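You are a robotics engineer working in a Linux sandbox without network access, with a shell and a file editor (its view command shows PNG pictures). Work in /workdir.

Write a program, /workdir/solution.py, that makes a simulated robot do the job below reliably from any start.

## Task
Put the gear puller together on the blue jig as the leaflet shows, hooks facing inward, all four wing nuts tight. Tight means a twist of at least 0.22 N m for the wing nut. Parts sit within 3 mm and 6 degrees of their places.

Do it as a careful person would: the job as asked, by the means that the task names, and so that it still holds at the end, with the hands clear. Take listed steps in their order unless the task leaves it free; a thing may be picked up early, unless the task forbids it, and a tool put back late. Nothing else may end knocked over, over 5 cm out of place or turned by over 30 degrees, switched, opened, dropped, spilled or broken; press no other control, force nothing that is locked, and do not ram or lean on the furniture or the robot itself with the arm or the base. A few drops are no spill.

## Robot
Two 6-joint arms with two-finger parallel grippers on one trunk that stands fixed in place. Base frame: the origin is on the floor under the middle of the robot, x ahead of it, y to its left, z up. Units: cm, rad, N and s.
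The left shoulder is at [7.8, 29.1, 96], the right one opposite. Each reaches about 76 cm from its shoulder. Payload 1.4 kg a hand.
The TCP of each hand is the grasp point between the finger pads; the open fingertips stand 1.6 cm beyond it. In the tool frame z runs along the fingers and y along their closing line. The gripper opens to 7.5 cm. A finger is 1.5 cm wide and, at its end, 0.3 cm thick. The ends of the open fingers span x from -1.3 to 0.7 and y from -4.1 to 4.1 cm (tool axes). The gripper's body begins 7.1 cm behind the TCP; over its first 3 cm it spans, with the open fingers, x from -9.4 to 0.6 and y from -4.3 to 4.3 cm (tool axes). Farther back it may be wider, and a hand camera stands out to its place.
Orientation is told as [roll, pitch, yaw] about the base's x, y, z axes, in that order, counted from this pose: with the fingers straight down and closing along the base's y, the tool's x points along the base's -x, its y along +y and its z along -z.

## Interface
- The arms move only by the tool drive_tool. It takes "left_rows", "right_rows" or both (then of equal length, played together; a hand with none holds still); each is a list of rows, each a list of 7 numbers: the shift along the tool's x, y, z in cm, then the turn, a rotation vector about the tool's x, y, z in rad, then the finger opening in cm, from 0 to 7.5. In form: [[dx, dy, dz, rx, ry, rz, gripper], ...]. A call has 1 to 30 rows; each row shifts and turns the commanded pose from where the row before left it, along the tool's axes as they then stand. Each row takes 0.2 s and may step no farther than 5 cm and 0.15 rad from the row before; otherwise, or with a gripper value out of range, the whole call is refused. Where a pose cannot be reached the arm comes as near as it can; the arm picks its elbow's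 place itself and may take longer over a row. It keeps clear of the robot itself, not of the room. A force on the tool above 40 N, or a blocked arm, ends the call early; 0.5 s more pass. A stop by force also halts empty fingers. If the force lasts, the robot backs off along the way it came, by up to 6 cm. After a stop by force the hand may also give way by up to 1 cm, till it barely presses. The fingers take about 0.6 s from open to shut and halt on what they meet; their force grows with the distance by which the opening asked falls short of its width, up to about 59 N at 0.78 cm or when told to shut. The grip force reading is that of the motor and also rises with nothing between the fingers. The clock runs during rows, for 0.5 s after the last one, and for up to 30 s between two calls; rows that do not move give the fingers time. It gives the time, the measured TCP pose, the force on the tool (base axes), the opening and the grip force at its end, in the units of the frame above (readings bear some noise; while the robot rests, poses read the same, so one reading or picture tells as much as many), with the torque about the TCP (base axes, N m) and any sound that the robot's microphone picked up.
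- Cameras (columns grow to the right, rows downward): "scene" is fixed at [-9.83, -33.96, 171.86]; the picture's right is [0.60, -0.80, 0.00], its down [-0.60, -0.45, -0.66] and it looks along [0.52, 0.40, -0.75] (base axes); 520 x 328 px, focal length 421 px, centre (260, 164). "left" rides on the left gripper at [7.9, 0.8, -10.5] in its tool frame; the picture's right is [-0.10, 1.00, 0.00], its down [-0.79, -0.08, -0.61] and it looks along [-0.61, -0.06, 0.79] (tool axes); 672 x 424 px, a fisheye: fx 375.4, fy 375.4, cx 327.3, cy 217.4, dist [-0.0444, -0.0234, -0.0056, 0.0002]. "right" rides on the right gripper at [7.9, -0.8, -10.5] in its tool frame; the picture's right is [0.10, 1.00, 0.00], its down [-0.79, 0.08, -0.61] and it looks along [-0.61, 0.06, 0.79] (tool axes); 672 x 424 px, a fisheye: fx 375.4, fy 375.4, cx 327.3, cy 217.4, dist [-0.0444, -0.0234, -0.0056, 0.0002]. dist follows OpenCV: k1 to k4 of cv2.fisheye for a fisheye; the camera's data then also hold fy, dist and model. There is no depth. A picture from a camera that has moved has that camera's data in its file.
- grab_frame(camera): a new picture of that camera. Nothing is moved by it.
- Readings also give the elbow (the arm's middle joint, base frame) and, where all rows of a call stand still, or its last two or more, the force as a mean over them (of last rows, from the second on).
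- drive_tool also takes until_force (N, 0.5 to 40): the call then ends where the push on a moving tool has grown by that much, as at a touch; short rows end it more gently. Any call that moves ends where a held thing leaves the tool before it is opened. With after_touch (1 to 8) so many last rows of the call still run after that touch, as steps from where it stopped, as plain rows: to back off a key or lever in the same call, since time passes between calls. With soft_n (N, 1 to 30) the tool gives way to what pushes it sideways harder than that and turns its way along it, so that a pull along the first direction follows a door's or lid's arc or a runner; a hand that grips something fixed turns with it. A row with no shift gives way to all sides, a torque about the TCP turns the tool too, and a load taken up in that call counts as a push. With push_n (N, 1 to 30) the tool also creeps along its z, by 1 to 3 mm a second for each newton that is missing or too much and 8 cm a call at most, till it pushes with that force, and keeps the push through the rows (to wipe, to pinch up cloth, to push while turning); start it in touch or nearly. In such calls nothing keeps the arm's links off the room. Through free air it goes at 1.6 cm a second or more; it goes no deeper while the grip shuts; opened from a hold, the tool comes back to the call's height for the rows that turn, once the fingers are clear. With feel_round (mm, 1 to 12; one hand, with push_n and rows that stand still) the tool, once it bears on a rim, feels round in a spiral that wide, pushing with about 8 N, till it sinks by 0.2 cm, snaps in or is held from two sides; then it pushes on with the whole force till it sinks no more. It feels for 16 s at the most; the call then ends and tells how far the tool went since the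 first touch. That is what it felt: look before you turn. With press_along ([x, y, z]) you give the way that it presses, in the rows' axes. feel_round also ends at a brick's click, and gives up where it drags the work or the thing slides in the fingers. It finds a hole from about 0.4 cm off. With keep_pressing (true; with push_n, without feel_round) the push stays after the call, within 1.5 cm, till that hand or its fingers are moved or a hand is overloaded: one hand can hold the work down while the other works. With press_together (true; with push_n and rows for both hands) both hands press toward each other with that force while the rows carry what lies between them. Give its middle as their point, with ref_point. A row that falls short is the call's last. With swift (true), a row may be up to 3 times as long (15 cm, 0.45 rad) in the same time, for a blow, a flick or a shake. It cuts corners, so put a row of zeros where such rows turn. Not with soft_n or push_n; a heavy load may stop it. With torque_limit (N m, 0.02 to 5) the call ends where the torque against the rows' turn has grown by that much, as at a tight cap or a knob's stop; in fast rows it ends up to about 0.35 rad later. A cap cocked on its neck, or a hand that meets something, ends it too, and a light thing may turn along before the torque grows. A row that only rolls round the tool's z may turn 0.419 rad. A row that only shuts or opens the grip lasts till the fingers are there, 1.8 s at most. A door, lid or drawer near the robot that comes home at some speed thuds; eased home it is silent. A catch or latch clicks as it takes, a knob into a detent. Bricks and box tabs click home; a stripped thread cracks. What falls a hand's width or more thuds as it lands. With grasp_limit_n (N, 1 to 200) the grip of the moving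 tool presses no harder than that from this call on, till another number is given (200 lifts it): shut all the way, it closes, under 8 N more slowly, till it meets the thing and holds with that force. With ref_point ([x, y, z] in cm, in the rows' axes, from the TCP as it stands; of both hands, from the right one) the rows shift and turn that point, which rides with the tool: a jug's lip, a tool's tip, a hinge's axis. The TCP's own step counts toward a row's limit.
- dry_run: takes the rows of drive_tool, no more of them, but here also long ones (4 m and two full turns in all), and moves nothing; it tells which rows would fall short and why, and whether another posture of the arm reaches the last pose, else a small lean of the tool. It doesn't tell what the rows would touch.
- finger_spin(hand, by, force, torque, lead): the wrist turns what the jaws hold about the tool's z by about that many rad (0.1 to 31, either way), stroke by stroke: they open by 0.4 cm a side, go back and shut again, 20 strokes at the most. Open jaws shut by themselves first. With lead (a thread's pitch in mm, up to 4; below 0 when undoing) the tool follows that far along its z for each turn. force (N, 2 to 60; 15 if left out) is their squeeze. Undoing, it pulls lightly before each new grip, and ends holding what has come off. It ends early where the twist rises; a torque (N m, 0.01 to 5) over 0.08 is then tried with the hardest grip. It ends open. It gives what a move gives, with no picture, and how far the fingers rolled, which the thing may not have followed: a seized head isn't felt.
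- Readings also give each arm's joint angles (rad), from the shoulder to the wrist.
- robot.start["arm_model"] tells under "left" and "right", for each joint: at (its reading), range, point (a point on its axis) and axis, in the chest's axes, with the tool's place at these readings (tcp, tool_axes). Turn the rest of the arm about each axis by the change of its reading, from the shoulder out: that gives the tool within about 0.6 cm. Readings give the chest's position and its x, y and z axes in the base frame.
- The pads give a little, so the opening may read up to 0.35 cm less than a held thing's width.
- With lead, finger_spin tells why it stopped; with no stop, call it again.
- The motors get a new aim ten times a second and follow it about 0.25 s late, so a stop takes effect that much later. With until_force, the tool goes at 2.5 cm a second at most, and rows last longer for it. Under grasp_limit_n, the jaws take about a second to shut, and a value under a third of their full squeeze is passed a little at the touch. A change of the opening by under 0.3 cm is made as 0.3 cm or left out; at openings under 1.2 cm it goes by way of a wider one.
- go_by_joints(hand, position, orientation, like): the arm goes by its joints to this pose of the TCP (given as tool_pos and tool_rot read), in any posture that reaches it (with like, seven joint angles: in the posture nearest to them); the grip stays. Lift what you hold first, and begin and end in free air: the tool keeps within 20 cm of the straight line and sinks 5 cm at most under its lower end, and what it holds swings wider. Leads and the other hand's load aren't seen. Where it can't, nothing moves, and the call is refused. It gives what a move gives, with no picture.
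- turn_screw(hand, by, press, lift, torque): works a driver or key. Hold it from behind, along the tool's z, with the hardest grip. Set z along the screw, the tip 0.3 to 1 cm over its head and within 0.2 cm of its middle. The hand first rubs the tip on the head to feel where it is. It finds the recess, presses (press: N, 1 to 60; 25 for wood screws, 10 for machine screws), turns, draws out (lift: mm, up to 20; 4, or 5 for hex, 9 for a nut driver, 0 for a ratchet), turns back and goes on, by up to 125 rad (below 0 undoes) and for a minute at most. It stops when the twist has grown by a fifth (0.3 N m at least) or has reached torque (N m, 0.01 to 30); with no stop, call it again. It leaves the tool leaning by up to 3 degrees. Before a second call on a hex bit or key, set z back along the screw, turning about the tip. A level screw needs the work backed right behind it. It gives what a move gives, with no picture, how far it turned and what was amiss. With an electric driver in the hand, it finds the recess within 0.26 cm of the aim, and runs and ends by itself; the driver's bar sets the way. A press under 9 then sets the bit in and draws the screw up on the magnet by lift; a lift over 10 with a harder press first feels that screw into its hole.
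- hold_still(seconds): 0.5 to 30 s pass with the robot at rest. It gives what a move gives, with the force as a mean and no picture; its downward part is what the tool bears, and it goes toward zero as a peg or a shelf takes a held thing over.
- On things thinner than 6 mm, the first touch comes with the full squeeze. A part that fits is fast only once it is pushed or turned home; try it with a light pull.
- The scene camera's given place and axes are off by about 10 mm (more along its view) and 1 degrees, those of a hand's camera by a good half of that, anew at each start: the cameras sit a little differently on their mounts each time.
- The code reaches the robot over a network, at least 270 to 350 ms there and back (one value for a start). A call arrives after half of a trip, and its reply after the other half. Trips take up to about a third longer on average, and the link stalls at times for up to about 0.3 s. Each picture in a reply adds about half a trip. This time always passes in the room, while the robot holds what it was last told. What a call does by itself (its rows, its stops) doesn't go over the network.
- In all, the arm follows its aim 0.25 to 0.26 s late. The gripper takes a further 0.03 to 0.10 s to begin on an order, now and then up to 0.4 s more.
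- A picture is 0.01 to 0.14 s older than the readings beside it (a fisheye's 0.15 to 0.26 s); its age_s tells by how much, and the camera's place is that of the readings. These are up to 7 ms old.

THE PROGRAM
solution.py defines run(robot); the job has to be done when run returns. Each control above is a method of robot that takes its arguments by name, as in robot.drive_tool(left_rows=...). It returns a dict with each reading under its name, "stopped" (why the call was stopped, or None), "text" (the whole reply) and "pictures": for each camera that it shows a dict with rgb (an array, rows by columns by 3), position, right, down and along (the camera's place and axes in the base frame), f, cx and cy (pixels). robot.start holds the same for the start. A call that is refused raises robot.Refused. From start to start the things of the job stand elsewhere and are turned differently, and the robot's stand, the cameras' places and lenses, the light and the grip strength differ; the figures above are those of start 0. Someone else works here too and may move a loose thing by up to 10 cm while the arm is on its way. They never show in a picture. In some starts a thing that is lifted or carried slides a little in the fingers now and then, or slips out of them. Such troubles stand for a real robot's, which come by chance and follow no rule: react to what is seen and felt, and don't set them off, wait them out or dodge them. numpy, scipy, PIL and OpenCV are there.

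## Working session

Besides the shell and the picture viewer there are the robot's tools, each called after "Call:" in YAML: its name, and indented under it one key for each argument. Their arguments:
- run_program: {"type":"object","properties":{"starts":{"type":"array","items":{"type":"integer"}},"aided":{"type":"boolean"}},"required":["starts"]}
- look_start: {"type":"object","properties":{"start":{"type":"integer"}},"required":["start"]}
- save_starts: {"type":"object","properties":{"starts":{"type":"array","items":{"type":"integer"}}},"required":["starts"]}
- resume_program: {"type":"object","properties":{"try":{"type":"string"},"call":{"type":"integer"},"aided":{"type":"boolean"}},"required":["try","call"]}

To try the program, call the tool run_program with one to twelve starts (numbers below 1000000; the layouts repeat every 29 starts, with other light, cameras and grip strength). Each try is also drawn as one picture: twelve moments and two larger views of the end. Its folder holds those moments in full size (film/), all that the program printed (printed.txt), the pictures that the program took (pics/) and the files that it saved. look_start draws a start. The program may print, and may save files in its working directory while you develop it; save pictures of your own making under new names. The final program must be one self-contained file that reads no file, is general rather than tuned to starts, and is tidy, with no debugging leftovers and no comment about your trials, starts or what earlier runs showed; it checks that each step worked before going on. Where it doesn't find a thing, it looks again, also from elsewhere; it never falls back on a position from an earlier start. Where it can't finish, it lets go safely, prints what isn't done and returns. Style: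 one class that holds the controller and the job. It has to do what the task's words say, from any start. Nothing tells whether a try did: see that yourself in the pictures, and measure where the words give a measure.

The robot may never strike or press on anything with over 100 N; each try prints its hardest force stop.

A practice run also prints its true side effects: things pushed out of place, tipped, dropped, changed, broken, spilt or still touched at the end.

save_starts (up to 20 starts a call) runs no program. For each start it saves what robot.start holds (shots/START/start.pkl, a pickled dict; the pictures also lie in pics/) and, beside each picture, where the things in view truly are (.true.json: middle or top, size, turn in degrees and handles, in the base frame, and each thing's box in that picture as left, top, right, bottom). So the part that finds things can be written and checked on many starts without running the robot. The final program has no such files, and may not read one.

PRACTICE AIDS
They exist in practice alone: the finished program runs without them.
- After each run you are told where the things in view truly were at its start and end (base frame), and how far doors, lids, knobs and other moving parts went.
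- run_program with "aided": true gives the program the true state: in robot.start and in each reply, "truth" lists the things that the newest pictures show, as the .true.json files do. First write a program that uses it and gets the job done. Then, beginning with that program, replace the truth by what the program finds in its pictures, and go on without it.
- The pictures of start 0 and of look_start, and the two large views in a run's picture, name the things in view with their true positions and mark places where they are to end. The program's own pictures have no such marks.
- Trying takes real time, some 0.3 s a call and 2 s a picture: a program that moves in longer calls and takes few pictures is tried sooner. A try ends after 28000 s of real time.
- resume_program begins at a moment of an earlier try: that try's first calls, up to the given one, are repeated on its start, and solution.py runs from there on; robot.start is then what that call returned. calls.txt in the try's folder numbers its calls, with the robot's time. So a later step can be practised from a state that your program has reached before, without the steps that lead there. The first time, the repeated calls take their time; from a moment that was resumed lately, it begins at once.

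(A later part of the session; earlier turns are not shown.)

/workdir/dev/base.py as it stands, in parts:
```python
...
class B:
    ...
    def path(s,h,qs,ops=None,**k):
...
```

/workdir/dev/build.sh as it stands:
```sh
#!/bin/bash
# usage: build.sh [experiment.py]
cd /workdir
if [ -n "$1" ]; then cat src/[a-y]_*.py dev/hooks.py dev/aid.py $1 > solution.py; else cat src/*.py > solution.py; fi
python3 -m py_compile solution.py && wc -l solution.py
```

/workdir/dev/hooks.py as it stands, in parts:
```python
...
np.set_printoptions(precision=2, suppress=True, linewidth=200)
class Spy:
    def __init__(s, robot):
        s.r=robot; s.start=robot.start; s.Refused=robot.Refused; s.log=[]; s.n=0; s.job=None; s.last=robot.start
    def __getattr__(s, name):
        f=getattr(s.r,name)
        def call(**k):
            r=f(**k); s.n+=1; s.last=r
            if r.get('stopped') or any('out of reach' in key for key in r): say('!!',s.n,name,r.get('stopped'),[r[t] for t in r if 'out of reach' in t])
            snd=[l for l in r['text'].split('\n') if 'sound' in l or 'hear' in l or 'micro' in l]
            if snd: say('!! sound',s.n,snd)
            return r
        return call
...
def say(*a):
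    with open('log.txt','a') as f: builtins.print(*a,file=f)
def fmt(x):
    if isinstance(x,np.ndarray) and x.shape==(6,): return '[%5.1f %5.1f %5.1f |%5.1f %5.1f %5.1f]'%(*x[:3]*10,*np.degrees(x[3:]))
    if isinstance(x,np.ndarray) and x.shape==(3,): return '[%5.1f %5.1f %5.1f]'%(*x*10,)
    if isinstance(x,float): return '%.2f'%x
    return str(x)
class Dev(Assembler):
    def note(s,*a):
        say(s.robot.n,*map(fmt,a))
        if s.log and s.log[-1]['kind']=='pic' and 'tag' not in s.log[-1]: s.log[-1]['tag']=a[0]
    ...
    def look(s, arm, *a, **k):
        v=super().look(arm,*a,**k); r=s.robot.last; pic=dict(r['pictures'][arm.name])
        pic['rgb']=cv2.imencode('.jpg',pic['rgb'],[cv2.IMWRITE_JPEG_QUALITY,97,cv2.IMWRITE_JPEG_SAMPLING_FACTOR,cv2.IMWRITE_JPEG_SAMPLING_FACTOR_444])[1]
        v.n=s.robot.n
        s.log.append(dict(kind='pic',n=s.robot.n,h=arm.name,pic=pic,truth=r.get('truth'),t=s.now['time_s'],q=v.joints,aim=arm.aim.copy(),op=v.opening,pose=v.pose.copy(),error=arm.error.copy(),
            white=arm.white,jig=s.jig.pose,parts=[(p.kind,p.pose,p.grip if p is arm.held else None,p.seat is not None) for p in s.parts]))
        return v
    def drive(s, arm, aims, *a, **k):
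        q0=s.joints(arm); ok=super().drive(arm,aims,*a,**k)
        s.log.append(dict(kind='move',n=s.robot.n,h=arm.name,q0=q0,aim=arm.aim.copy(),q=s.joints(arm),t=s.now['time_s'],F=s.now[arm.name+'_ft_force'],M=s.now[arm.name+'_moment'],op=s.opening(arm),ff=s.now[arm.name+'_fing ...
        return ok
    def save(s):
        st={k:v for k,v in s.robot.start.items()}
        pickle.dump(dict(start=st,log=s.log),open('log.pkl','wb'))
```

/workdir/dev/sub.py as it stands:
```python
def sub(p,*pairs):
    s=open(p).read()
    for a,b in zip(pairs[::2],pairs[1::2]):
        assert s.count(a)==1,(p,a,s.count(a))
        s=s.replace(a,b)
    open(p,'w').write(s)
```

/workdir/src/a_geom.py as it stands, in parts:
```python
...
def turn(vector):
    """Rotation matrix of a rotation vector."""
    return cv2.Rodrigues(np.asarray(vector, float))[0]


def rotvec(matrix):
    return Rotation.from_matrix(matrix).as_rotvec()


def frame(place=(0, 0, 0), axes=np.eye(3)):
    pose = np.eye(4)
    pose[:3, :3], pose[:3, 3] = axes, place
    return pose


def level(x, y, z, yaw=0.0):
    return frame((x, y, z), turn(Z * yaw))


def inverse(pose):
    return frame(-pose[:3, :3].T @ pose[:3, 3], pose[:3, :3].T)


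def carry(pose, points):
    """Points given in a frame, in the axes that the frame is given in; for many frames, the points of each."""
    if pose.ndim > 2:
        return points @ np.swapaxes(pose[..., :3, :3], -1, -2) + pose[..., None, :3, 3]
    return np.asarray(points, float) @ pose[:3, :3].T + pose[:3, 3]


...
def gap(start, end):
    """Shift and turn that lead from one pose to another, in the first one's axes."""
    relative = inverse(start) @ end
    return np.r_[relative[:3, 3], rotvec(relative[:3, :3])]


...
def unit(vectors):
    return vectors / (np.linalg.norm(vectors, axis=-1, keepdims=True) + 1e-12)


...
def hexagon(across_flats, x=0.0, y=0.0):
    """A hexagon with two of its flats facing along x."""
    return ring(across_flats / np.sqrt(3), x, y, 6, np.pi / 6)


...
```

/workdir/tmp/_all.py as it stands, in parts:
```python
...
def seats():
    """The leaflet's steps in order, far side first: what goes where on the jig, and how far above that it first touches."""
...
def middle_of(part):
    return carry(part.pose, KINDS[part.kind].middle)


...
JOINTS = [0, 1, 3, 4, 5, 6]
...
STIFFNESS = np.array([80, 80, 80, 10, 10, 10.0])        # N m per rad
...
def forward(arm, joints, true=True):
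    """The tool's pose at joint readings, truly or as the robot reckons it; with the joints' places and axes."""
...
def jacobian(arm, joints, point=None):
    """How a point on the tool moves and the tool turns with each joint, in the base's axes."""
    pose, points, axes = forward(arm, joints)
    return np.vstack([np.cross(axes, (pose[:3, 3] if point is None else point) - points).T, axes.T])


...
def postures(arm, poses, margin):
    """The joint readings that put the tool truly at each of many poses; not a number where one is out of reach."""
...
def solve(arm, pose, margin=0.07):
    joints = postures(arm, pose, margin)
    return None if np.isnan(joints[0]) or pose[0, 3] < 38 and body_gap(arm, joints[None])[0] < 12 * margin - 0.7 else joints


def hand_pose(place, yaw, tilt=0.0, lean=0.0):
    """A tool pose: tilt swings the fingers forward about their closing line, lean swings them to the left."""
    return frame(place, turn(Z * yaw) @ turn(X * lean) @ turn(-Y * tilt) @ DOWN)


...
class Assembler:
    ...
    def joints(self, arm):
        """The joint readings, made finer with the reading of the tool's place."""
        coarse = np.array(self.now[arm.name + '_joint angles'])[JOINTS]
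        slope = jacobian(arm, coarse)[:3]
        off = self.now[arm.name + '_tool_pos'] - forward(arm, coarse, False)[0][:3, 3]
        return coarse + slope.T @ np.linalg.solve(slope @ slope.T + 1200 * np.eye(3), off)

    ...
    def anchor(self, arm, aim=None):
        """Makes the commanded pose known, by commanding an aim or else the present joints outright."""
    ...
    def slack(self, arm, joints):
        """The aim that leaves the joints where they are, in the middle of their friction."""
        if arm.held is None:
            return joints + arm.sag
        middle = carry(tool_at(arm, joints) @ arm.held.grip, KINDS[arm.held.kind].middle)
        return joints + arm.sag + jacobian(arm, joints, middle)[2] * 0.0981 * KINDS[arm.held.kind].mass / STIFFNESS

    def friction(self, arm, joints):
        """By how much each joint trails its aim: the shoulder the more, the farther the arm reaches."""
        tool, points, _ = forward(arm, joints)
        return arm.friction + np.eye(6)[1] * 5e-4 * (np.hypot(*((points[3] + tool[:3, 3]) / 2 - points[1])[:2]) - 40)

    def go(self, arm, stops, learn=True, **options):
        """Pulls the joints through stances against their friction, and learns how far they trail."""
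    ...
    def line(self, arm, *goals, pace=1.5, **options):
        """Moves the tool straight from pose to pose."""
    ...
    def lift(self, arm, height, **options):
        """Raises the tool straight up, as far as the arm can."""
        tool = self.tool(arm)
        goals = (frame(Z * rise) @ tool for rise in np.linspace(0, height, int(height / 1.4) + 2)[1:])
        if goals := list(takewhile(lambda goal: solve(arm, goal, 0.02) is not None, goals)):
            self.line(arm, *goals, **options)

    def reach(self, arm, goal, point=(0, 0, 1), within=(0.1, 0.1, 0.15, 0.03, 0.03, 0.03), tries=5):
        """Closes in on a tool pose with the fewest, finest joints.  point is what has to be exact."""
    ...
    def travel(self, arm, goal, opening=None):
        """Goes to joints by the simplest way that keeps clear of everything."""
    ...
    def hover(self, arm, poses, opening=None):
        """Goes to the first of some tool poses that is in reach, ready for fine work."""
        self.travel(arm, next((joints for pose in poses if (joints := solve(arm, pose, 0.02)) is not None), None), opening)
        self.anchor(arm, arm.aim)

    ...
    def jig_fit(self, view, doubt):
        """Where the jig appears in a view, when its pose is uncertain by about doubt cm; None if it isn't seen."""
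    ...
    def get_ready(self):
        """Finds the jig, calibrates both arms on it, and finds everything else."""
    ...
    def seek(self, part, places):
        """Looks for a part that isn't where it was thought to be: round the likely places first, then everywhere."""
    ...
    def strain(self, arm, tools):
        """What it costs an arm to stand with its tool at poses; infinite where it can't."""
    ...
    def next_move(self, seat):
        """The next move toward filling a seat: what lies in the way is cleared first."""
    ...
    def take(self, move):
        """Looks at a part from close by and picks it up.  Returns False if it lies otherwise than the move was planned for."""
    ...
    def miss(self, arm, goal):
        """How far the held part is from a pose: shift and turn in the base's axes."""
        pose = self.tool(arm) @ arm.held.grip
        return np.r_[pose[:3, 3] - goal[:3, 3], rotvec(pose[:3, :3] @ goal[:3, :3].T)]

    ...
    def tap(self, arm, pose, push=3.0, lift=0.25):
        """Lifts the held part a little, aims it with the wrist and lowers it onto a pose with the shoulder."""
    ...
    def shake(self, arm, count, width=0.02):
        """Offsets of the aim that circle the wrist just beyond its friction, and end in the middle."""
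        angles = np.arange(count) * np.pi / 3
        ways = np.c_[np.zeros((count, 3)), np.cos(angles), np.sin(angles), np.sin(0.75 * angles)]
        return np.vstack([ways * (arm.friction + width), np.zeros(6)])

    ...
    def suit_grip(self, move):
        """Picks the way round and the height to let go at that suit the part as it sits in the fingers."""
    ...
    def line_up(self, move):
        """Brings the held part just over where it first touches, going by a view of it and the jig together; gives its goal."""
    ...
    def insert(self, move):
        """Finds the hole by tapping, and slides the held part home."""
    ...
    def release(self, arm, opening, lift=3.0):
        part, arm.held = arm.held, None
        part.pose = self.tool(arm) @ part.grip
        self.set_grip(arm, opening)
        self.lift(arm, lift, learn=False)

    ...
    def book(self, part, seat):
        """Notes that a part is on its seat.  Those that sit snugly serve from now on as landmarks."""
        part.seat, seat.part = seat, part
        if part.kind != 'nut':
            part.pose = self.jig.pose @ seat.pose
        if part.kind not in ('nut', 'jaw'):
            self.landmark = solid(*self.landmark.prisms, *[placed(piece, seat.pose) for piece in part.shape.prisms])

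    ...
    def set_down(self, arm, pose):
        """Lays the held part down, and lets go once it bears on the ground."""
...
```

```bash
cd /workdir; cp -r src src_ctx6; python3 - <<'E'
import sys; sys.path.insert(0,'dev')
from sub import sub
sub('dev/hooks.py',"""        def call(**k):
            r=f(**k);""","""        def call(**k):
            if time.time()-T_START>LIMIT*60: raise TimeoutError('dev limit')
            r=f(**k);""","class Spy:","T_START=time.time(); LIMIT=60\nclass Spy:")
E
cat > dev/x1.py <<'E'
LIMIT=14
class X(Dev):
    def feel(s,move,goal,width):
        arm,drop=move.arm,move.seat.drop
        s.tap(arm,frame(Z*drop)@goal); s.note('tap',s.miss(arm,goal))
        if s.miss(arm,goal)[2]<drop-0.35: return 'direct'
        down=s.tool(arm)[:3,:3].T@-Z
        s.now=s.robot.drive_tool(**{arm.name+'_rows':[[0,0,0,0,0,0,arm.grip]]*2},push_n=6,feel_round=width,press_along=down.tolist())
        say('   text',s.now['stopped'],[l for l in s.now['text'].split('\n') if not l.startswith(('left_','right_','chest','time_s'))][:3])
        s.note('felt',s.miss(arm,goal)); ok=s.miss(arm,goal)[2]<drop-0.35
        s.anchor(arm); return ok
    def drag(s,move,goal,tilt):
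        arm,drop,part=move.arm,move.seat.drop,move.part
        tool=s.tool(arm); back=unit(np.cross(tool[:3,1],Z)); bolt=part.kind=='bolt'
        ways=[goal[:3,:3]@unit(np.r_[c,0]) for c in hexagon(1)] if bolt else [turn(Z*k*np.pi/2)@back for k in range(4)]
        def leaning(u): return frame(goal[:3,3]+Z*drop,turn(np.cross(Z,u)*(-tilt if bolt else tilt))@goal[:3,:3])
        u=min(ways,key=lambda u:s.strain(arm,(leaning(u)@inverse(part.grip))[None])[0]-abs(u@back))
        pose=frame(0.22*u)@leaning(u)
        s.line(arm,frame(0.45*Z)@pose@inverse(part.grip))
        s.reach(arm,frame(0.4*Z)@pose@inverse(part.grip),part.grip[:3,3],(0.12,0.12,0.2,0.02,0.02,0.02),2)
        s.tap(arm,pose); s.note('tap',s.miss(arm,goal),'u',u)
        tool,stance=s.tool(arm),s.stance(arm); point=(tool@part.grip)[:3,3]; slope=jacobian(arm,stance,point)
        way=np.linalg.solve(slope,np.r_[-0.4*u,0,0,0]); n=12
        pull=s.friction(arm,stance)*np.clip(way/0.002,-1,1); pull[1]=s.friction(arm,stance)[1]
        aims=[s.slack(arm,stance+way*f)+pull+slope[:3].T@(-u*2.5*f-Z*5)/100/STIFFNESS for f in np.minimum(np.arange(1,n+2)/(n-2),1)]
        s.drive(arm,aims+s.shake(arm,n,0.0)*0.7); s.note('dragged',s.miss(arm,goal))
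        tool,stance=s.tool(arm),s.stance(arm); here=tool@part.grip; point=here[:3,3]
        back=rotvec(goal[:3,:3]@here[:3,:3].T); stops=[]
        for k in range(1,n+2):
            f=min(k/6,1); spin=0.1*np.sin((k-5)*np.pi/3.5)*(k>5)*bolt*(k<=n)
            stops.append(solve(arm,frame(point-Z*0.2*f,turn(Z*spin)@turn(back*f)@here[:3,:3])@inverse(part.grip),0.0))
        if any(q is None for q in stops): return 'reach'
        ways=np.clip(np.diff(stops,axis=0,prepend=[stance])/0.002,-1,1); ways[:,1]=1
        aims=[s.slack(arm,q)+s.friction(arm,q)*w+slope[:3].T@(-u*1.5*(k<6)-Z*4)/100/STIFFNESS for k,(q,w) in enumerate(zip(stops,ways))]
        s.drive(arm,aims+s.shake(arm,n,0.0)*0.7); s.note('levelled',s.miss(arm,goal))
        return s.miss(arm,goal)[2]<drop-0.35
    def trials(s,seat,count):
        move=s.next_move(seat)
        while not (s.take(move) and move.seat):
            if s.active.held: s.set_down(move.arm,move.pose); s.seek(move.part,[middle_of(move.part)])
            move=s.next_move(seat)
        arm,part=move.arm,move.part; s.suit_grip(move)
        s.hover(arm,[frame(Z*(seat.drop+r))@move.pose@inverse(part.grip) for r in (3,2,1.2)])
        for k in range(count):
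            goal=s.line_up(move); a=s.chance.uniform(0,6.28); off=0.15*np.array([np.cos(a),np.sin(a),0]); spin=s.chance.choice([-0.04,0.04])*(part.kind=='bolt')
            g=frame(off)@goal@level(0,0,0,spin); t=s.now['time_s']; m=('feel','drag')[k%2]
            try: r=s.feel(move,g,4) if m=='feel' else s.drag(move,g,0.14 if part.kind=='bolt' else 0.2)
            except Failed as e: r=str(e)
            say('RESULT',part.kind,m,r,round(s.now['time_s']-t,1),fmt(s.miss(arm,goal)),'off',fmt(off),spin)
            s.lift(arm,max(seat.drop+0.8-s.miss(arm,goal)[2],0.3),pace=0.5)
        return move
    def stretch(s):
        arm=s.arms[0]; q0=postures(arm,hand_pose(carry(s.jig.pose,(0,0,10)),0,0.5),0)[0]
        for lean,roll in ((0,0),(-0.37,-1.5),(0.33,1.3)):
            for elbow in (0.9,0.7,0.6,0.5,0.42,0.36):
                q=np.array([0.58,1.55-0.75*elbow-0.12,elbow,1.3,1.57+lean,roll])
                try:
                    if elbow==0.9: s.travel(arm,q,7.5)
                    else: s.go(arm,[q],learn=False)
                except Failed as e: say('fail',e)
                c=np.array(s.now['left_joint angles'])[JOINTS]
                say('q',s.joints(arm),'lag',((arm.aim-s.joints(arm))*1e3).round(),'fk',fmt(s.now['left_tool_pos']-forward(arm,c,False)[0][:3,3]),'F',s.now['left_ft_force'],'z',round(s.tool(arm)[2,3],1))
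                v=s.look(arm); f=s.jig_fit(v,1.0); say('    jig',f and (round(f.match,2),fmt(gap(s.jig.pose,f.pose))))
def run(robot):
    j=X(robot)
    try:
        j.get_ready(); say('ready',j.jig.pose[:3,3])
        if abs(j.jig.pose[0,3]-42)<2.5 and abs(j.jig.pose[1,3]+3)<3: j.stretch()
        m=j.trials(j.seats[1],8); j.insert(m); j.release(m.arm,m.part.width+0.85); j.book(m.part,m.seat)
        m=j.trials(j.seats[12],10)
    except Exception: say(traceback.format_exc())
    finally: j.save()
E
grep -n "def hexagon" -A4 src/a_geom.py; grep -n "def ring" -A4 src/a_geom.py; dev/build.sh dev/x1.py
```

```text
82:def hexagon(across_flats, x=0.0, y=0.0):
83-    """A hexagon with two of its flats facing along x."""
84-    return ring(across_flats / np.sqrt(3), x, y, 6, np.pi / 6)
85-
86-
77:def ring(radius, x=0.0, y=0.0, corners=28, start=0.0):
78-    angles = start + np.arange(corners) * 2 * np.pi / corners
79-    return np.c_[x + radius * np.cos(angles), y + radius * np.sin(angles)]
80-
81-
2114 solution.py
```

Call:
run_program:
  starts: [29,42,48,51,53]
  aided: true

```text
start 29: the program crashed; ended at 0 s after 0 calls; force stops 0; side effects: none; picture: runs/030_start29/film.png
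truly, at the start (base frame, cm): puller yoke middle [57.0, 56.4, 76.6], turned -27.0 degrees; puller jaw middle [37.2, 49.9, 75.5], turned 175.0 degrees; puller jaw middle [25.2, 32.3, 74.6], turned 3.0 degrees; link bolt middle [32.0, 11.3, 76.0], turned 89.0 degrees; puller link middle [53.4, -8.3, 75.9], turned 0.0 degrees; brass washer middle [37.8, -8.3, 75.8], turned -90.0 degrees; link bolt middle [46.2, -2.3, 76.0], turned 155.0 degrees; puller link middle [53.4, -14.1, 75.9], turned 0.0 degrees; brass washer middle [37.8, -14.1, 75.8], turned -90.0 degrees; link bolt middle [66.5, -22.9, 76.0], turned 145.0 degrees; puller link middle [53.4, -19.9, 75.9], turned 0.0 degrees; brass washer middle [37.8, -19.9, 75.8], turned -90.0 degrees; link bolt middle [62.7, -2.7, 76.0], turned -11.0 degrees; puller link middle [53.4, -25.7, 75.9], turned 0.0 degrees; brass washer middle [37.8, -25.7, 75.8], turned -90.0 degrees; wing nut middle [33.5, 27.0, 75.1], turned 146.0 degrees
truly, at the end (base frame, cm): puller yoke middle [57.0, 56.4, 76.6], turned -27.0 degrees; puller jaw middle [37.2, 49.9, 75.5], turned 175.0 degrees; puller jaw middle [25.2, 32.3, 74.6], turned 3.0 degrees; link bolt middle [32.0, 11.3, 76.0], turned 89.0 degrees; puller link middle [53.4, -8.3, 75.9], turned 0.0 degrees; brass washer middle [37.8, -8.3, 75.8], turned -90.0 degrees; link bolt middle [46.2, -2.3, 76.0], turned 155.0 degrees; puller link middle [53.4, -14.1, 75.9], turned 0.0 degrees; brass washer middle [37.8, -14.1, 75.8], turned -90.0 degrees; link bolt middle [66.5, -22.9, 76.0], turned 145.0 degrees; puller link middle [53.4, -19.9, 75.9], turned 0.0 degrees; brass washer middle [37.8, -19.9, 75.8], turned -90.0 degrees; link bolt middle [62.7, -2.7, 76.0], turned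 -11.0 degrees; puller link middle [53.4, -25.7, 75.9], turned 0.0 degrees; brass washer middle [37.8, -25.7, 75.8], turned -90.0 degrees; wing nut middle [33.5, 27.0, 75.1], turned 146.0 degrees
Traceback (most recent call last):
  File "solution.py", line 2107, in run
    j=X(robot)
  File "solution.py", line 2000, in __init__
    spy=Spy(robot); super().__init__(spy); s.log=[]; s.t0=time.time()
                    ~~~~~~~~~~~~~~~~^^^^^
  File "solution.py", line 755, in __init__
    self.arms = [make_arm(name, robot.start) for name in ('left', 'right')]
                 ~~~~~~~~^^^^^^^^^^^^^^^^^^^
  File "solution.py", line 668, in make_arm
    return Item(name=name, foot=points[0], steps=steps, signs=np.round(np.sum(axes * np.array([Z, Y, Y, Y, X, Z]), 1)),
                                                                                     ~~~~~~~~^^^^^^^^^^^^^^^^^^^^
ValueError: setting an array element with a sequence. The requested array has an inhomogeneous shape after 1 dimensions. The detected shape was (6,) + inhomogeneous part.

start 42: the program crashed; ended at 0 s after 0 calls; force stops 0; side effects: none; picture: runs/030_start42/film.png
truly, at the start (base frame, cm): puller yoke middle [40.5, 11.9, 76.7], turned -54.0 degrees; puller jaw middle [31.4, 35.7, 75.5], turned 177.0 degrees; puller jaw middle [38.6, 35.3, 75.5], turned -3.0 degrees; link bolt middle [39.0, -47.5, 74.7], turned 4.0 degrees; puller link middle [48.4, -23.3, 75.9], turned 0.0 degrees; brass washer middle [32.8, -23.3, 75.8], turned -90.0 degrees; link bolt middle [32.4, -49.7, 76.0], turned 177.0 degrees; puller link middle [48.4, -29.1, 75.9], turned 0.0 degrees; brass washer middle [32.8, -29.1, 75.8], turned -90.0 degrees; link bolt middle [40.9, -50.2, 76.0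], turned -165.0 degrees; puller link middle [48.4, -34.9, 75.9], turned 0.0 degrees; brass washer middle [32.8, -34.9, 75.8], turned -90.0 degrees; link bolt middle [35.7, -55.2, 76.0], turned -6.0 degrees; puller link middle [48.4, -40.7, 75.9], turned 0.0 degrees; brass washer middle [32.8, -40.7, 75.8], turned -90.0 degrees; wing nut middle [23.0, -10.3, 75.1], turned 39.0 degrees
truly, at the end (base frame, cm): puller yoke middle [40.5, 11.9, 76.7], turned -54.0 degrees; puller jaw middle [31.4, 35.7, 75.5], turned 177.0 degrees; puller jaw middle [38.6, 35.3, 75.5], turned -3.0 degrees; link bolt middle [39.0, -47.5, 74.7], turned 4.0 degrees; puller link middle [48.4, -23.3, 75.9], turned 0.0 degrees; brass washer middle [32.8, -23.3, 75.8], turned -90.0 degrees; link bolt middle [32.4, -49.7, 76.0], turned 177.0 degrees; puller link middle [48.4, -29.1, 75.9], turned 0.0 degrees; brass washer middle [32.8, -29.1, 75.8], turned -90.0 degrees; link bolt middle [40.9, -50.2, 76.0], turned -165.0 degrees; puller link middle [48.4, -34.9, 75.9], turned 0.0 degrees; brass washer middle [32.8, -34.9, 75.8], turned -90.0 degrees; link bolt middle [35.7, -55.2, 76.0], turned -6.0 degrees; puller link middle [48.4, -40.7, 75.9], turned 0.0 degrees; brass washer middle [32.8, -40.7, 75.8], turned -90.0 degrees; wing nut middle [23.0, -10.3, 75.1], turned 39.0 degrees
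Traceback (most recent call last):
  File "solution.py", line 2107, in run
    j=X(robot)
  File "solution.py", line 2000, in __init__
    spy=Spy(robot); super().__init__(spy); s.log=[]; s.t0=time.time()
                    ~~~~~~~~~~~~~~~~^^^^^
  File "solution.py", line 755, in __init__
    self.arms = [make_arm(name, robot.start) for name in ('left', 'right')]
                 ~~~~~~~~^^^^^^^^^^^^^^^^^^^
  File "solution.py", line 668, in make_arm
    return Item(name=name, foot=points[0], steps=steps, signs=np.round(np.sum(axes * np.array([Z, Y, Y, Y, X, Z]), 1)),
                                                                                     ~~~~~~~~^^^^^^^^^^^^^^^^^^^^
ValueError: setting an array element with a sequence. The requested array has an inhomogeneous shape after 1 dimensions. The detected shape was (6,) + inhomogeneous part.

start 48: the program crashed; ended at 0 s after 0 calls; force stops 0; side effects: none; picture: runs/030_start48/film.png
truly, at the start (base frame, cm): puller yoke middle [28.4, 40.9, 76.1], turned -59.0 degrees; puller jaw middle [30.2, 66.2, 75.5], turned 173.0 degrees; puller jaw middle [54.2, 52.9, 75.5], turned 176.0 degrees; link bolt middle [23.6, 17.5, 76.0], turned -20.0 degrees; puller link middle [48.4, 6.7, 75.9], turned 0.0 degrees; brass washer middle [32.8, 6.7, 75.8], turned -90.0 degrees; link bolt middle [58.7, 37.8, 76.0], turned 108.0 degrees; puller link middle [48.4, 0.9, 75.9], turned 0.0 degrees; brass washer middle [32.8, 0.9, 75.8], turned -90.0 degrees; link bolt middle [29.2, -20.2, 76.0], turned 79.0 degrees; puller link middle [48.4, -4.9, 75.9], turned 0.0 degrees; brass washer middle [32.8, -4.9, 75.8], turned -90.0 degrees; link bolt middle [59.5, -8.6, 76.0], turned 56.0 degrees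; puller link middle [48.4, -10.7, 75.9], turned 0.0 degrees; brass washer middle [32.8, -10.7, 75.8], turned -90.0 degrees; wing nut middle [26.8, -16.9, 74.7], turned -172.0 degrees
truly, at the end (base frame, cm): puller yoke middle [28.4, 40.9, 76.1], turned -59.0 degrees; puller jaw middle [30.2, 66.2, 75.5], turned 173.0 degrees; puller jaw middle [54.2, 52.9, 75.5], turned 176.0 degrees; link bolt middle [23.6, 17.5, 76.0], turned -20.0 degrees; puller link middle [48.4, 6.7, 75.9], turned 0.0 degrees; brass washer middle [32.8, 6.7, 75.8], turned -90.0 degrees; link bolt middle [58.7, 37.8, 76.0], turned 108.0 degrees; puller link middle [48.4, 0.9, 75.9], turned 0.0 degrees; brass washer middle [32.8, 0.9, 75.8], turned -90.0 degrees; link bolt middle [29.2, -20.2, 76.0], turned 79.0 degrees; puller link middle [48.4, -4.9, 75.9], turned 0.0 degrees; brass washer middle [32.8, -4.9, 75.8], turned -90.0 degrees; link bolt middle [59.5, -8.6, 76.0], turned 56.0 degrees; puller link middle [48.4, -10.7, 75.9], turned 0.0 degrees; brass washer middle [32.8, -10.7, 75.8], turned -90.0 degrees; wing nut middle [26.8, -16.9, 74.7], turned -172.0 degrees
Traceback (most recent call last):
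  File "solution.py", line 2107, in run
    j=X(robot)
  File "solution.py", line 2000, in __init__
    spy=Spy(robot); super().__init__(spy); s.log=[]; s.t0=time.time()
                    ~~~~~~~~~~~~~~~~^^^^^
  File "solution.py", line 755, in __init__
    self.arms = [make_arm(name, robot.start) for name in ('left', 'right')]
                 ~~~~~~~~^^^^^^^^^^^^^^^^^^^
  File "solution.py", line 668, in make_arm
    return Item(name=name, foot=points[0], steps=steps, signs=np.round(np.sum(axes * np.array([Z, Y, Y, Y, X, Z]), 1)),
                                                                                     ~~~~~~~~^^^^^^^^^^^^^^^^^^^^
ValueError: setting an array element with a sequence. The requested array has an inhomogeneous shape after 1 dimensions. The detected shape was (6,) + inhomogeneous part.

start 51: the program crashed; ended at 0 s after 0 calls; force stops 0; side effects: none; picture: runs/030_start51/film.png
truly, at the start (base frame, cm): puller yoke middle [54.0, 40.2, 76.6], turned 84.0 degrees; puller jaw middle [28.5, 31.0, 75.5], turned 177.0 degrees; puller jaw middle [51.4, 6.0, 75.6], turned 75.0 degrees; link bolt middle [54.3, -2.1, 76.0], turned 137.0 degrees; puller link middle [48.4, -28.3, 75.9], turned 0.0 degrees; brass washer middle [32.8, -28.3, 75.8], turned -90.0 degrees; link bolt middle [45.3, -22.7, 76.0], turned -176.0 degrees; puller link middle [48.4, -34.1, 75.9], turned 0.0 degrees; brass washer middle [32.8, -34.1, 75.8], turned -90.0 degrees; link bolt middle [25.3, -21.8, 76.0], turned 66.0 degrees; puller link middle [48.4, -39.9, 75.9], turned 0.0 degrees; brass washer middle [32.8, -39.9, 75.8], turned -90.0 degrees; link bolt middle [29.2, -51.9, 76.0], turned 13.0 degrees; puller link middle [48.4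, -45.7, 75.9], turned 0.0 degrees; brass washer middle [32.8, -45.7, 75.8], turned -90.0 degrees; wing nut middle [22.2, -44.9, 75.1], turned 51.0 degrees
truly, at the end (base frame, cm): puller yoke middle [54.0, 40.2, 76.6], turned 84.0 degrees; puller jaw middle [28.5, 31.0, 75.5], turned 177.0 degrees; puller jaw middle [51.4, 6.0, 75.6], turned 75.0 degrees; link bolt middle [54.3, -2.1, 76.0], turned 137.0 degrees; puller link middle [48.4, -28.3, 75.9], turned 0.0 degrees; brass washer middle [32.8, -28.3, 75.8], turned -90.0 degrees; link bolt middle [45.3, -22.7, 76.0], turned -176.0 degrees; puller link middle [48.4, -34.1, 75.9], turned 0.0 degrees; brass washer middle [32.8, -34.1, 75.8], turned -90.0 degrees; link bolt middle [25.3, -21.8, 76.0], turned 66.0 degrees; puller link middle [48.4, -39.9, 75.9], turned 0.0 degrees; brass washer middle [32.8, -39.9, 75.8], turned -90.0 degrees; link bolt middle [29.2, -51.9, 76.0], turned 13.0 degrees; puller link middle [48.4, -45.7, 75.9], turned 0.0 degrees; brass washer middle [32.8, -45.7, 75.8], turned -90.0 degrees; wing nut middle [22.2, -44.9, 75.1], turned 51.0 degrees
Traceback (most recent call last):
  File "solution.py", line 2107, in run
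    j=X(robot)
  File "solution.py", line 2000, in __init__
    spy=Spy(robot); super().__init__(spy); s.log=[]; s.t0=time.time()
                    ~~~~~~~~~~~~~~~~^^^^^
  File "solution.py", line 755, in __init__
    self.arms = [make_arm(name, robot.start) for name in ('left', 'right')]
                 ~~~~~~~~^^^^^^^^^^^^^^^^^^^
  File "solution.py", line 668, in make_arm
    return Item(name=name, foot=points[0], steps=steps, signs=np.round(np.sum(axes * np.array([Z, Y, Y, Y, X, Z]), 1)),
                                                                                     ~~~~~~~~^^^^^^^^^^^^^^^^^^^^
ValueError: setting an array element with a sequence. The requested array has an inhomogeneous shape after 1 dimensions. The detected shape was (6,) + inhomogeneous part.

start 53: the program crashed; ended at 0 s after 0 calls; force stops 0; side effects: none; picture: runs/030_start53/film.png
truly, at the start (base frame, cm): puller yoke middle [54.9, 38.4, 76.7], turned -32.0 degrees; puller jaw middle [33.0, 40.2, 75.5], turned -176.0 degrees; puller jaw middle [41.6, 14.2, 75.6], turned -47.0 degrees; link bolt middle [47.0, -2.7, 77.0], turned 96.0 degrees; puller link middle [53.4, -18.3, 75.9], turned 0.0 degrees; brass washer middle [37.8, -18.3, 75.8], turned -90.0 degrees; link bolt middle [24.9, -40.9, 76.0], turned 19.0 degrees; puller link middle [53.4, -24.1, 75.9], turned 0.0 degrees; brass washer middle [37.8, -24.1, 75.8], turned -90.0 degrees; link bolt middle [29.8, -19.8, 76.9], turned -149.0 degrees; puller link middle [53.4, -29.9, 75.9], turned 0.0 degrees; brass washer middle [37.8, -29.9, 75.8], turned -90.0 degrees; link bolt middle [31.0, -26.6, 76.9], turned 151.0 degrees; puller link middle [53.4, -35.7, 75.9], turned 0.0 degrees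; brass washer middle [37.8, -35.7, 75.8], turned -90.0 degrees; wing nut middle [27.5, 6.6, 75.1], turned 168.0 degrees
truly, at the end (base frame, cm): puller yoke middle [54.9, 38.4, 76.7], turned -32.0 degrees; puller jaw middle [33.0, 40.2, 75.5], turned -176.0 degrees; puller jaw middle [41.6, 14.2, 75.6], turned -47.0 degrees; link bolt middle [47.0, -2.7, 77.0], turned 96.0 degrees; puller link middle [53.4, -18.3, 75.9], turned 0.0 degrees; brass washer middle [37.8, -18.3, 75.8], turned -90.0 degrees; link bolt middle [24.9, -40.9, 76.0], turned 19.0 degrees; puller link middle [53.4, -24.1, 75.9], turned 0.0 degrees; brass washer middle [37.8, -24.1, 75.8], turned -90.0 degrees; link bolt middle [29.8, -19.8, 76.9], turned -149.0 degrees; puller link middle [53.4, -29.9, 75.9], turned 0.0 degrees; brass washer middle [37.8, -29.9, 75.8], turned -90.0 degrees; link bolt middle [31.0, -26.6, 76.9], turned 151.0 degrees; puller link middle [53.4, -35.7, 75.9], turned 0.0 degrees; brass washer middle [37.8, -35.7, 75.8], turned -90.0 degrees; wing nut middle [27.5, 6.6, 75.1], turned 168.0 degrees
Traceback (most recent call last):
  File "solution.py", line 2107, in run
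    j=X(robot)
  File "solution.py", line 2000, in __init__
    spy=Spy(robot); super().__init__(spy); s.log=[]; s.t0=time.time()
                    ~~~~~~~~~~~~~~~~^^^^^
  File "solution.py", line 755, in __init__
    self.arms = [make_arm(name, robot.start) for name in ('left', 'right')]
                 ~~~~~~~~^^^^^^^^^^^^^^^^^^^
  File "solution.py", line 668, in make_arm
    return Item(name=name, foot=points[0], steps=steps, signs=np.round(np.sum(axes * np.array([Z, Y, Y, Y, X, Z]), 1)),
                                                                                     ~~~~~~~~^^^^^^^^^^^^^^^^^^^^
ValueError: setting an array element with a sequence. The requested array has an inhomogeneous shape after 1 dimensions. The detected shape was (6,) + inhomogeneous part.
```

```bash
cd /workdir; ls; wc -l src/*; cat dev/build.sh; cat dev/x1.py; cat dev/hooks.py; cat dev/full.py
```

```text
__pycache__
dev
pics
runs
shots
solution.py
src
src_ctx3
src_ctx5
src_ctx6
start0
tmp
   412 src/a_geom.py
   208 src/b_shapes.py
   123 src/c_arm.py
   245 src/d_ctl.py
   119 src/e_cal.py
   180 src/e_see.py
    76 src/e_sur.py
   162 src/f_plan.py
    68 src/g_job.py
   168 src/h_place.py
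   122 src/i_nut.py
    84 src/j_main.py
     4 src/z_run.py
  1971 total
#!/bin/bash
# usage: build.sh [experiment.py]
cd /workdir
if [ -n "$1" ]; then cat src/[a-y]_*.py dev/hooks.py dev/aid.py $1 > solution.py; else cat src/*.py > solution.py; fi
python3 -m py_compile solution.py && wc -l solution.py
LIMIT=14
class X(Dev):
    def feel(s,move,goal,width):
        arm,drop=move.arm,move.seat.drop
        s.tap(arm,frame(Z*drop)@goal); s.note('tap',s.miss(arm,goal))
        if s.miss(arm,goal)[2]<drop-0.35: return 'direct'
        down=s.tool(arm)[:3,:3].T@-Z
        s.now=s.robot.drive_tool(**{arm.name+'_rows':[[0,0,0,0,0,0,arm.grip]]*2},push_n=6,feel_round=width,press_along=down.tolist())
        say('   text',s.now['stopped'],[l for l in s.now['text'].split('\n') if not l.startswith(('left_','right_','chest','time_s'))][:3])
        s.note('felt',s.miss(arm,goal)); ok=s.miss(arm,goal)[2]<drop-0.35
        s.anchor(arm); return ok
    def drag(s,move,goal,tilt):
        arm,drop,part=move.arm,move.seat.drop,move.part
        tool=s.tool(arm); back=unit(np.cross(tool[:3,1],Z)); bolt=part.kind=='bolt'
        ways=[goal[:3,:3]@unit(np.r_[c,0]) for c in hexagon(1)] if bolt else [turn(Z*k*np.pi/2)@back for k in range(4)]
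        def leaning(u): return frame(goal[:3,3]+Z*drop,turn(np.cross(Z,u)*(-tilt if bolt else tilt))@goal[:3,:3])
        u=min(ways,key=lambda u:s.strain(arm,(leaning(u)@inverse(part.grip))[None])[0]-abs(u@back))
        pose=frame(0.22*u)@leaning(u)
        s.line(arm,frame(0.45*Z)@pose@inverse(part.grip))
        s.reach(arm,frame(0.4*Z)@pose@inverse(part.grip),part.grip[:3,3],(0.12,0.12,0.2,0.02,0.02,0.02),2)
        s.tap(arm,pose); s.note('tap',s.miss(arm,goal),'u',u)
        tool,stance=s.tool(arm),s.stance(arm); point=(tool@part.grip)[:3,3]; slope=jacobian(arm,stance,point)
        way=np.linalg.solve(slope,np.r_[-0.4*u,0,0,0]); n=12
        pull=s.friction(arm,stance)*np.clip(way/0.002,-1,1); pull[1]=s.friction(arm,stance)[1]
        aims=[s.slack(arm,stance+way*f)+pull+slope[:3].T@(-u*2.5*f-Z*5)/100/STIFFNESS for f in np.minimum(np.arange(1,n+2)/(n-2),1)]
        s.drive(arm,aims+s.shake(arm,n,0.0)*0.7); s.note('dragged',s.miss(arm,goal))
        tool,stance=s.tool(arm),s.stance(arm); here=tool@part.grip; point=here[:3,3]
        back=rotvec(goal[:3,:3]@here[:3,:3].T); stops=[]
        for k in range(1,n+2):
            f=min(k/6,1); spin=0.1*np.sin((k-5)*np.pi/3.5)*(k>5)*bolt*(k<=n)
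            stops.append(solve(arm,frame(point-Z*0.2*f,turn(Z*spin)@turn(back*f)@here[:3,:3])@inverse(part.grip),0.0))
        if any(q is None for q in stops): return 'reach'
        ways=np.clip(np.diff(stops,axis=0,prepend=[stance])/0.002,-1,1); ways[:,1]=1
        aims=[s.slack(arm,q)+s.friction(arm,q)*w+slope[:3].T@(-u*1.5*(k<6)-Z*4)/100/STIFFNESS for k,(q,w) in enumerate(zip(stops,ways))]
        s.drive(arm,aims+s.shake(arm,n,0.0)*0.7); s.note('levelled',s.miss(arm,goal))
        return s.miss(arm,goal)[2]<drop-0.35
    def trials(s,seat,count):
        move=s.next_move(seat)
        while not (s.take(move) and move.seat):
            if s.active.held: s.set_down(move.arm,move.pose); s.seek(move.part,[middle_of(move.part)])
            move=s.next_move(seat)
        arm,part=move.arm,move.part; s.suit_grip(move)
        s.hover(arm,[frame(Z*(seat.drop+r))@move.pose@inverse(part.grip) for r in (3,2,1.2)])
        for k in range(count):
            goal=s.line_up(move); a=s.chance.uniform(0,6.28); off=0.15*np.array([np.cos(a),np.sin(a),0]); spin=s.chance.choice([-0.04,0.04])*(part.kind=='bolt')
            g=frame(off)@goal@level(0,0,0,spin); t=s.now['time_s']; m=('feel','drag')[k%2]
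            try: r=s.feel(move,g,4) if m=='feel' else s.drag(move,g,0.14 if part.kind=='bolt' else 0.2)
            except Failed as e: r=str(e)
            say('RESULT',part.kind,m,r,round(s.now['time_s']-t,1),fmt(s.miss(arm,goal)),'off',fmt(off),spin)
            s.lift(arm,max(seat.drop+0.8-s.miss(arm,goal)[2],0.3),pace=0.5)
        return move
    def stretch(s):
        arm=s.arms[0]; q0=postures(arm,hand_pose(carry(s.jig.pose,(0,0,10)),0,0.5),0)[0]
        for lean,roll in ((0,0),(-0.37,-1.5),(0.33,1.3)):
            for elbow in (0.9,0.7,0.6,0.5,0.42,0.36):
                q=np.array([0.58,1.55-0.75*elbow-0.12,elbow,1.3,1.57+lean,roll])
                try:
                    if elbow==0.9: s.travel(arm,q,7.5)
                    else: s.go(arm,[q],learn=False)
                except Failed as e: say('fail',e)
                c=np.array(s.now['left_joint angles'])[JOINTS]
                say('q',s.joints(arm),'lag',((arm.aim-s.joints(arm))*1e3).round(),'fk',fmt(s.now['left_tool_pos']-forward(arm,c,False)[0][:3,3]),'F',s.now['left_ft_force'],'z',round(s.tool(arm)[2,3],1))
                v=s.look(arm); f=s.jig_fit(v,1.0); say('    jig',f and (round(f.match,2),fmt(gap(s.jig.pose,f.pose))))
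def run(robot):
    j=X(robot)
    try:
        j.get_ready(); say('ready',j.jig.pose[:3,3])
        if abs(j.jig.pose[0,3]-42)<2.5 and abs(j.jig.pose[1,3]+3)<3: j.stretch()
        m=j.trials(j.seats[1],8); j.insert(m); j.release(m.arm,m.part.width+0.85); j.book(m.part,m.seat)
        m=j.trials(j.seats[12],10)
    except Exception: say(traceback.format_exc())
    finally: j.save()


import pickle, time
cv2.setNumThreads(1)
np.set_printoptions(precision=2, suppress=True, linewidth=200)
T_START=time.time(); LIMIT=60
class Spy:
    def __init__(s, robot):
        s.r=robot; s.start=robot.start; s.Refused=robot.Refused; s.log=[]; s.n=0; s.job=None; s.last=robot.start
    def __getattr__(s, name):
        f=getattr(s.r,name)
        def call(**k):
            if time.time()-T_START>LIMIT*60: raise TimeoutError('dev limit')
            r=f(**k); s.n+=1; s.last=r
            if r.get('stopped') or any('out of reach' in key for key in r): say('!!',s.n,name,r.get('stopped'),[r[t] for t in r if 'out of reach' in t])
            snd=[l for l in r['text'].split('\n') if 'sound' in l or 'hear' in l or 'micro' in l]
            if snd: say('!! sound',s.n,snd)
            return r
        return call
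import builtins,sys,traceback
def say(*a):
    with open('log.txt','a') as f: builtins.print(*a,file=f)
def fmt(x):
    if isinstance(x,np.ndarray) and x.shape==(6,): return '[%5.1f %5.1f %5.1f |%5.1f %5.1f %5.1f]'%(*x[:3]*10,*np.degrees(x[3:]))
    if isinstance(x,np.ndarray) and x.shape==(3,): return '[%5.1f %5.1f %5.1f]'%(*x*10,)
    if isinstance(x,float): return '%.2f'%x
    return str(x)
class Dev(Assembler):
    def note(s,*a):
        say(s.robot.n,*map(fmt,a))
        if s.log and s.log[-1]['kind']=='pic' and 'tag' not in s.log[-1]: s.log[-1]['tag']=a[0]
    def __init__(s, robot):
        spy=Spy(robot); super().__init__(spy); s.log=[]; s.t0=time.time()
    def look(s, arm, *a, **k):
        v=super().look(arm,*a,**k); r=s.robot.last; pic=dict(r['pictures'][arm.name])
        pic['rgb']=cv2.imencode('.jpg',pic['rgb'],[cv2.IMWRITE_JPEG_QUALITY,97,cv2.IMWRITE_JPEG_SAMPLING_FACTOR,cv2.IMWRITE_JPEG_SAMPLING_FACTOR_444])[1]
        v.n=s.robot.n
        s.log.append(dict(kind='pic',n=s.robot.n,h=arm.name,pic=pic,truth=r.get('truth'),t=s.now['time_s'],q=v.joints,aim=arm.aim.copy(),op=v.opening,pose=v.pose.copy(),error=arm.error.copy(),
            white=arm.white,jig=s.jig.pose,parts=[(p.kind,p.pose,p.grip if p is arm.held else None,p.seat is not None) for p in s.parts]))
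        return v
    def drive(s, arm, aims, *a, **k):
        q0=s.joints(arm); ok=super().drive(arm,aims,*a,**k)
        s.log.append(dict(kind='move',n=s.robot.n,h=arm.name,q0=q0,aim=arm.aim.copy(),q=s.joints(arm),t=s.now['time_s'],F=s.now[arm.name+'_ft_force'],M=s.now[arm.name+'_moment'],op=s.opening(arm),ff=s.now[arm.name+'_finger_force']))
        return ok
    def save(s):
        st={k:v for k,v in s.robot.start.items()}
        pickle.dump(dict(start=st,log=s.log),open('log.pkl','wb'))
class Full(Dev):
    def fill(s,seat):
        k=s.seats.index(seat); dump(s,f's{k}'); s.save(); say('######## seat',k,seat.kind,'t',s.now['time_s'],'cpu',round(time.process_time()))
        super().fill(seat)
    def get_ready(s):
        super().get_ready()
        for p in s.parts: say('part',p.kind,p.pose[:3,3].round(1),'up',fmt(float(p.pose[2,2])),'merit',fmt(p.merit))
def run(robot):
    j=Full(robot)
    try: j.work(); say('END',j.now['time_s'],'cpu',time.process_time())
    except Exception: say(traceback.format_exc()); print('crashed')
    finally: j.save()
```

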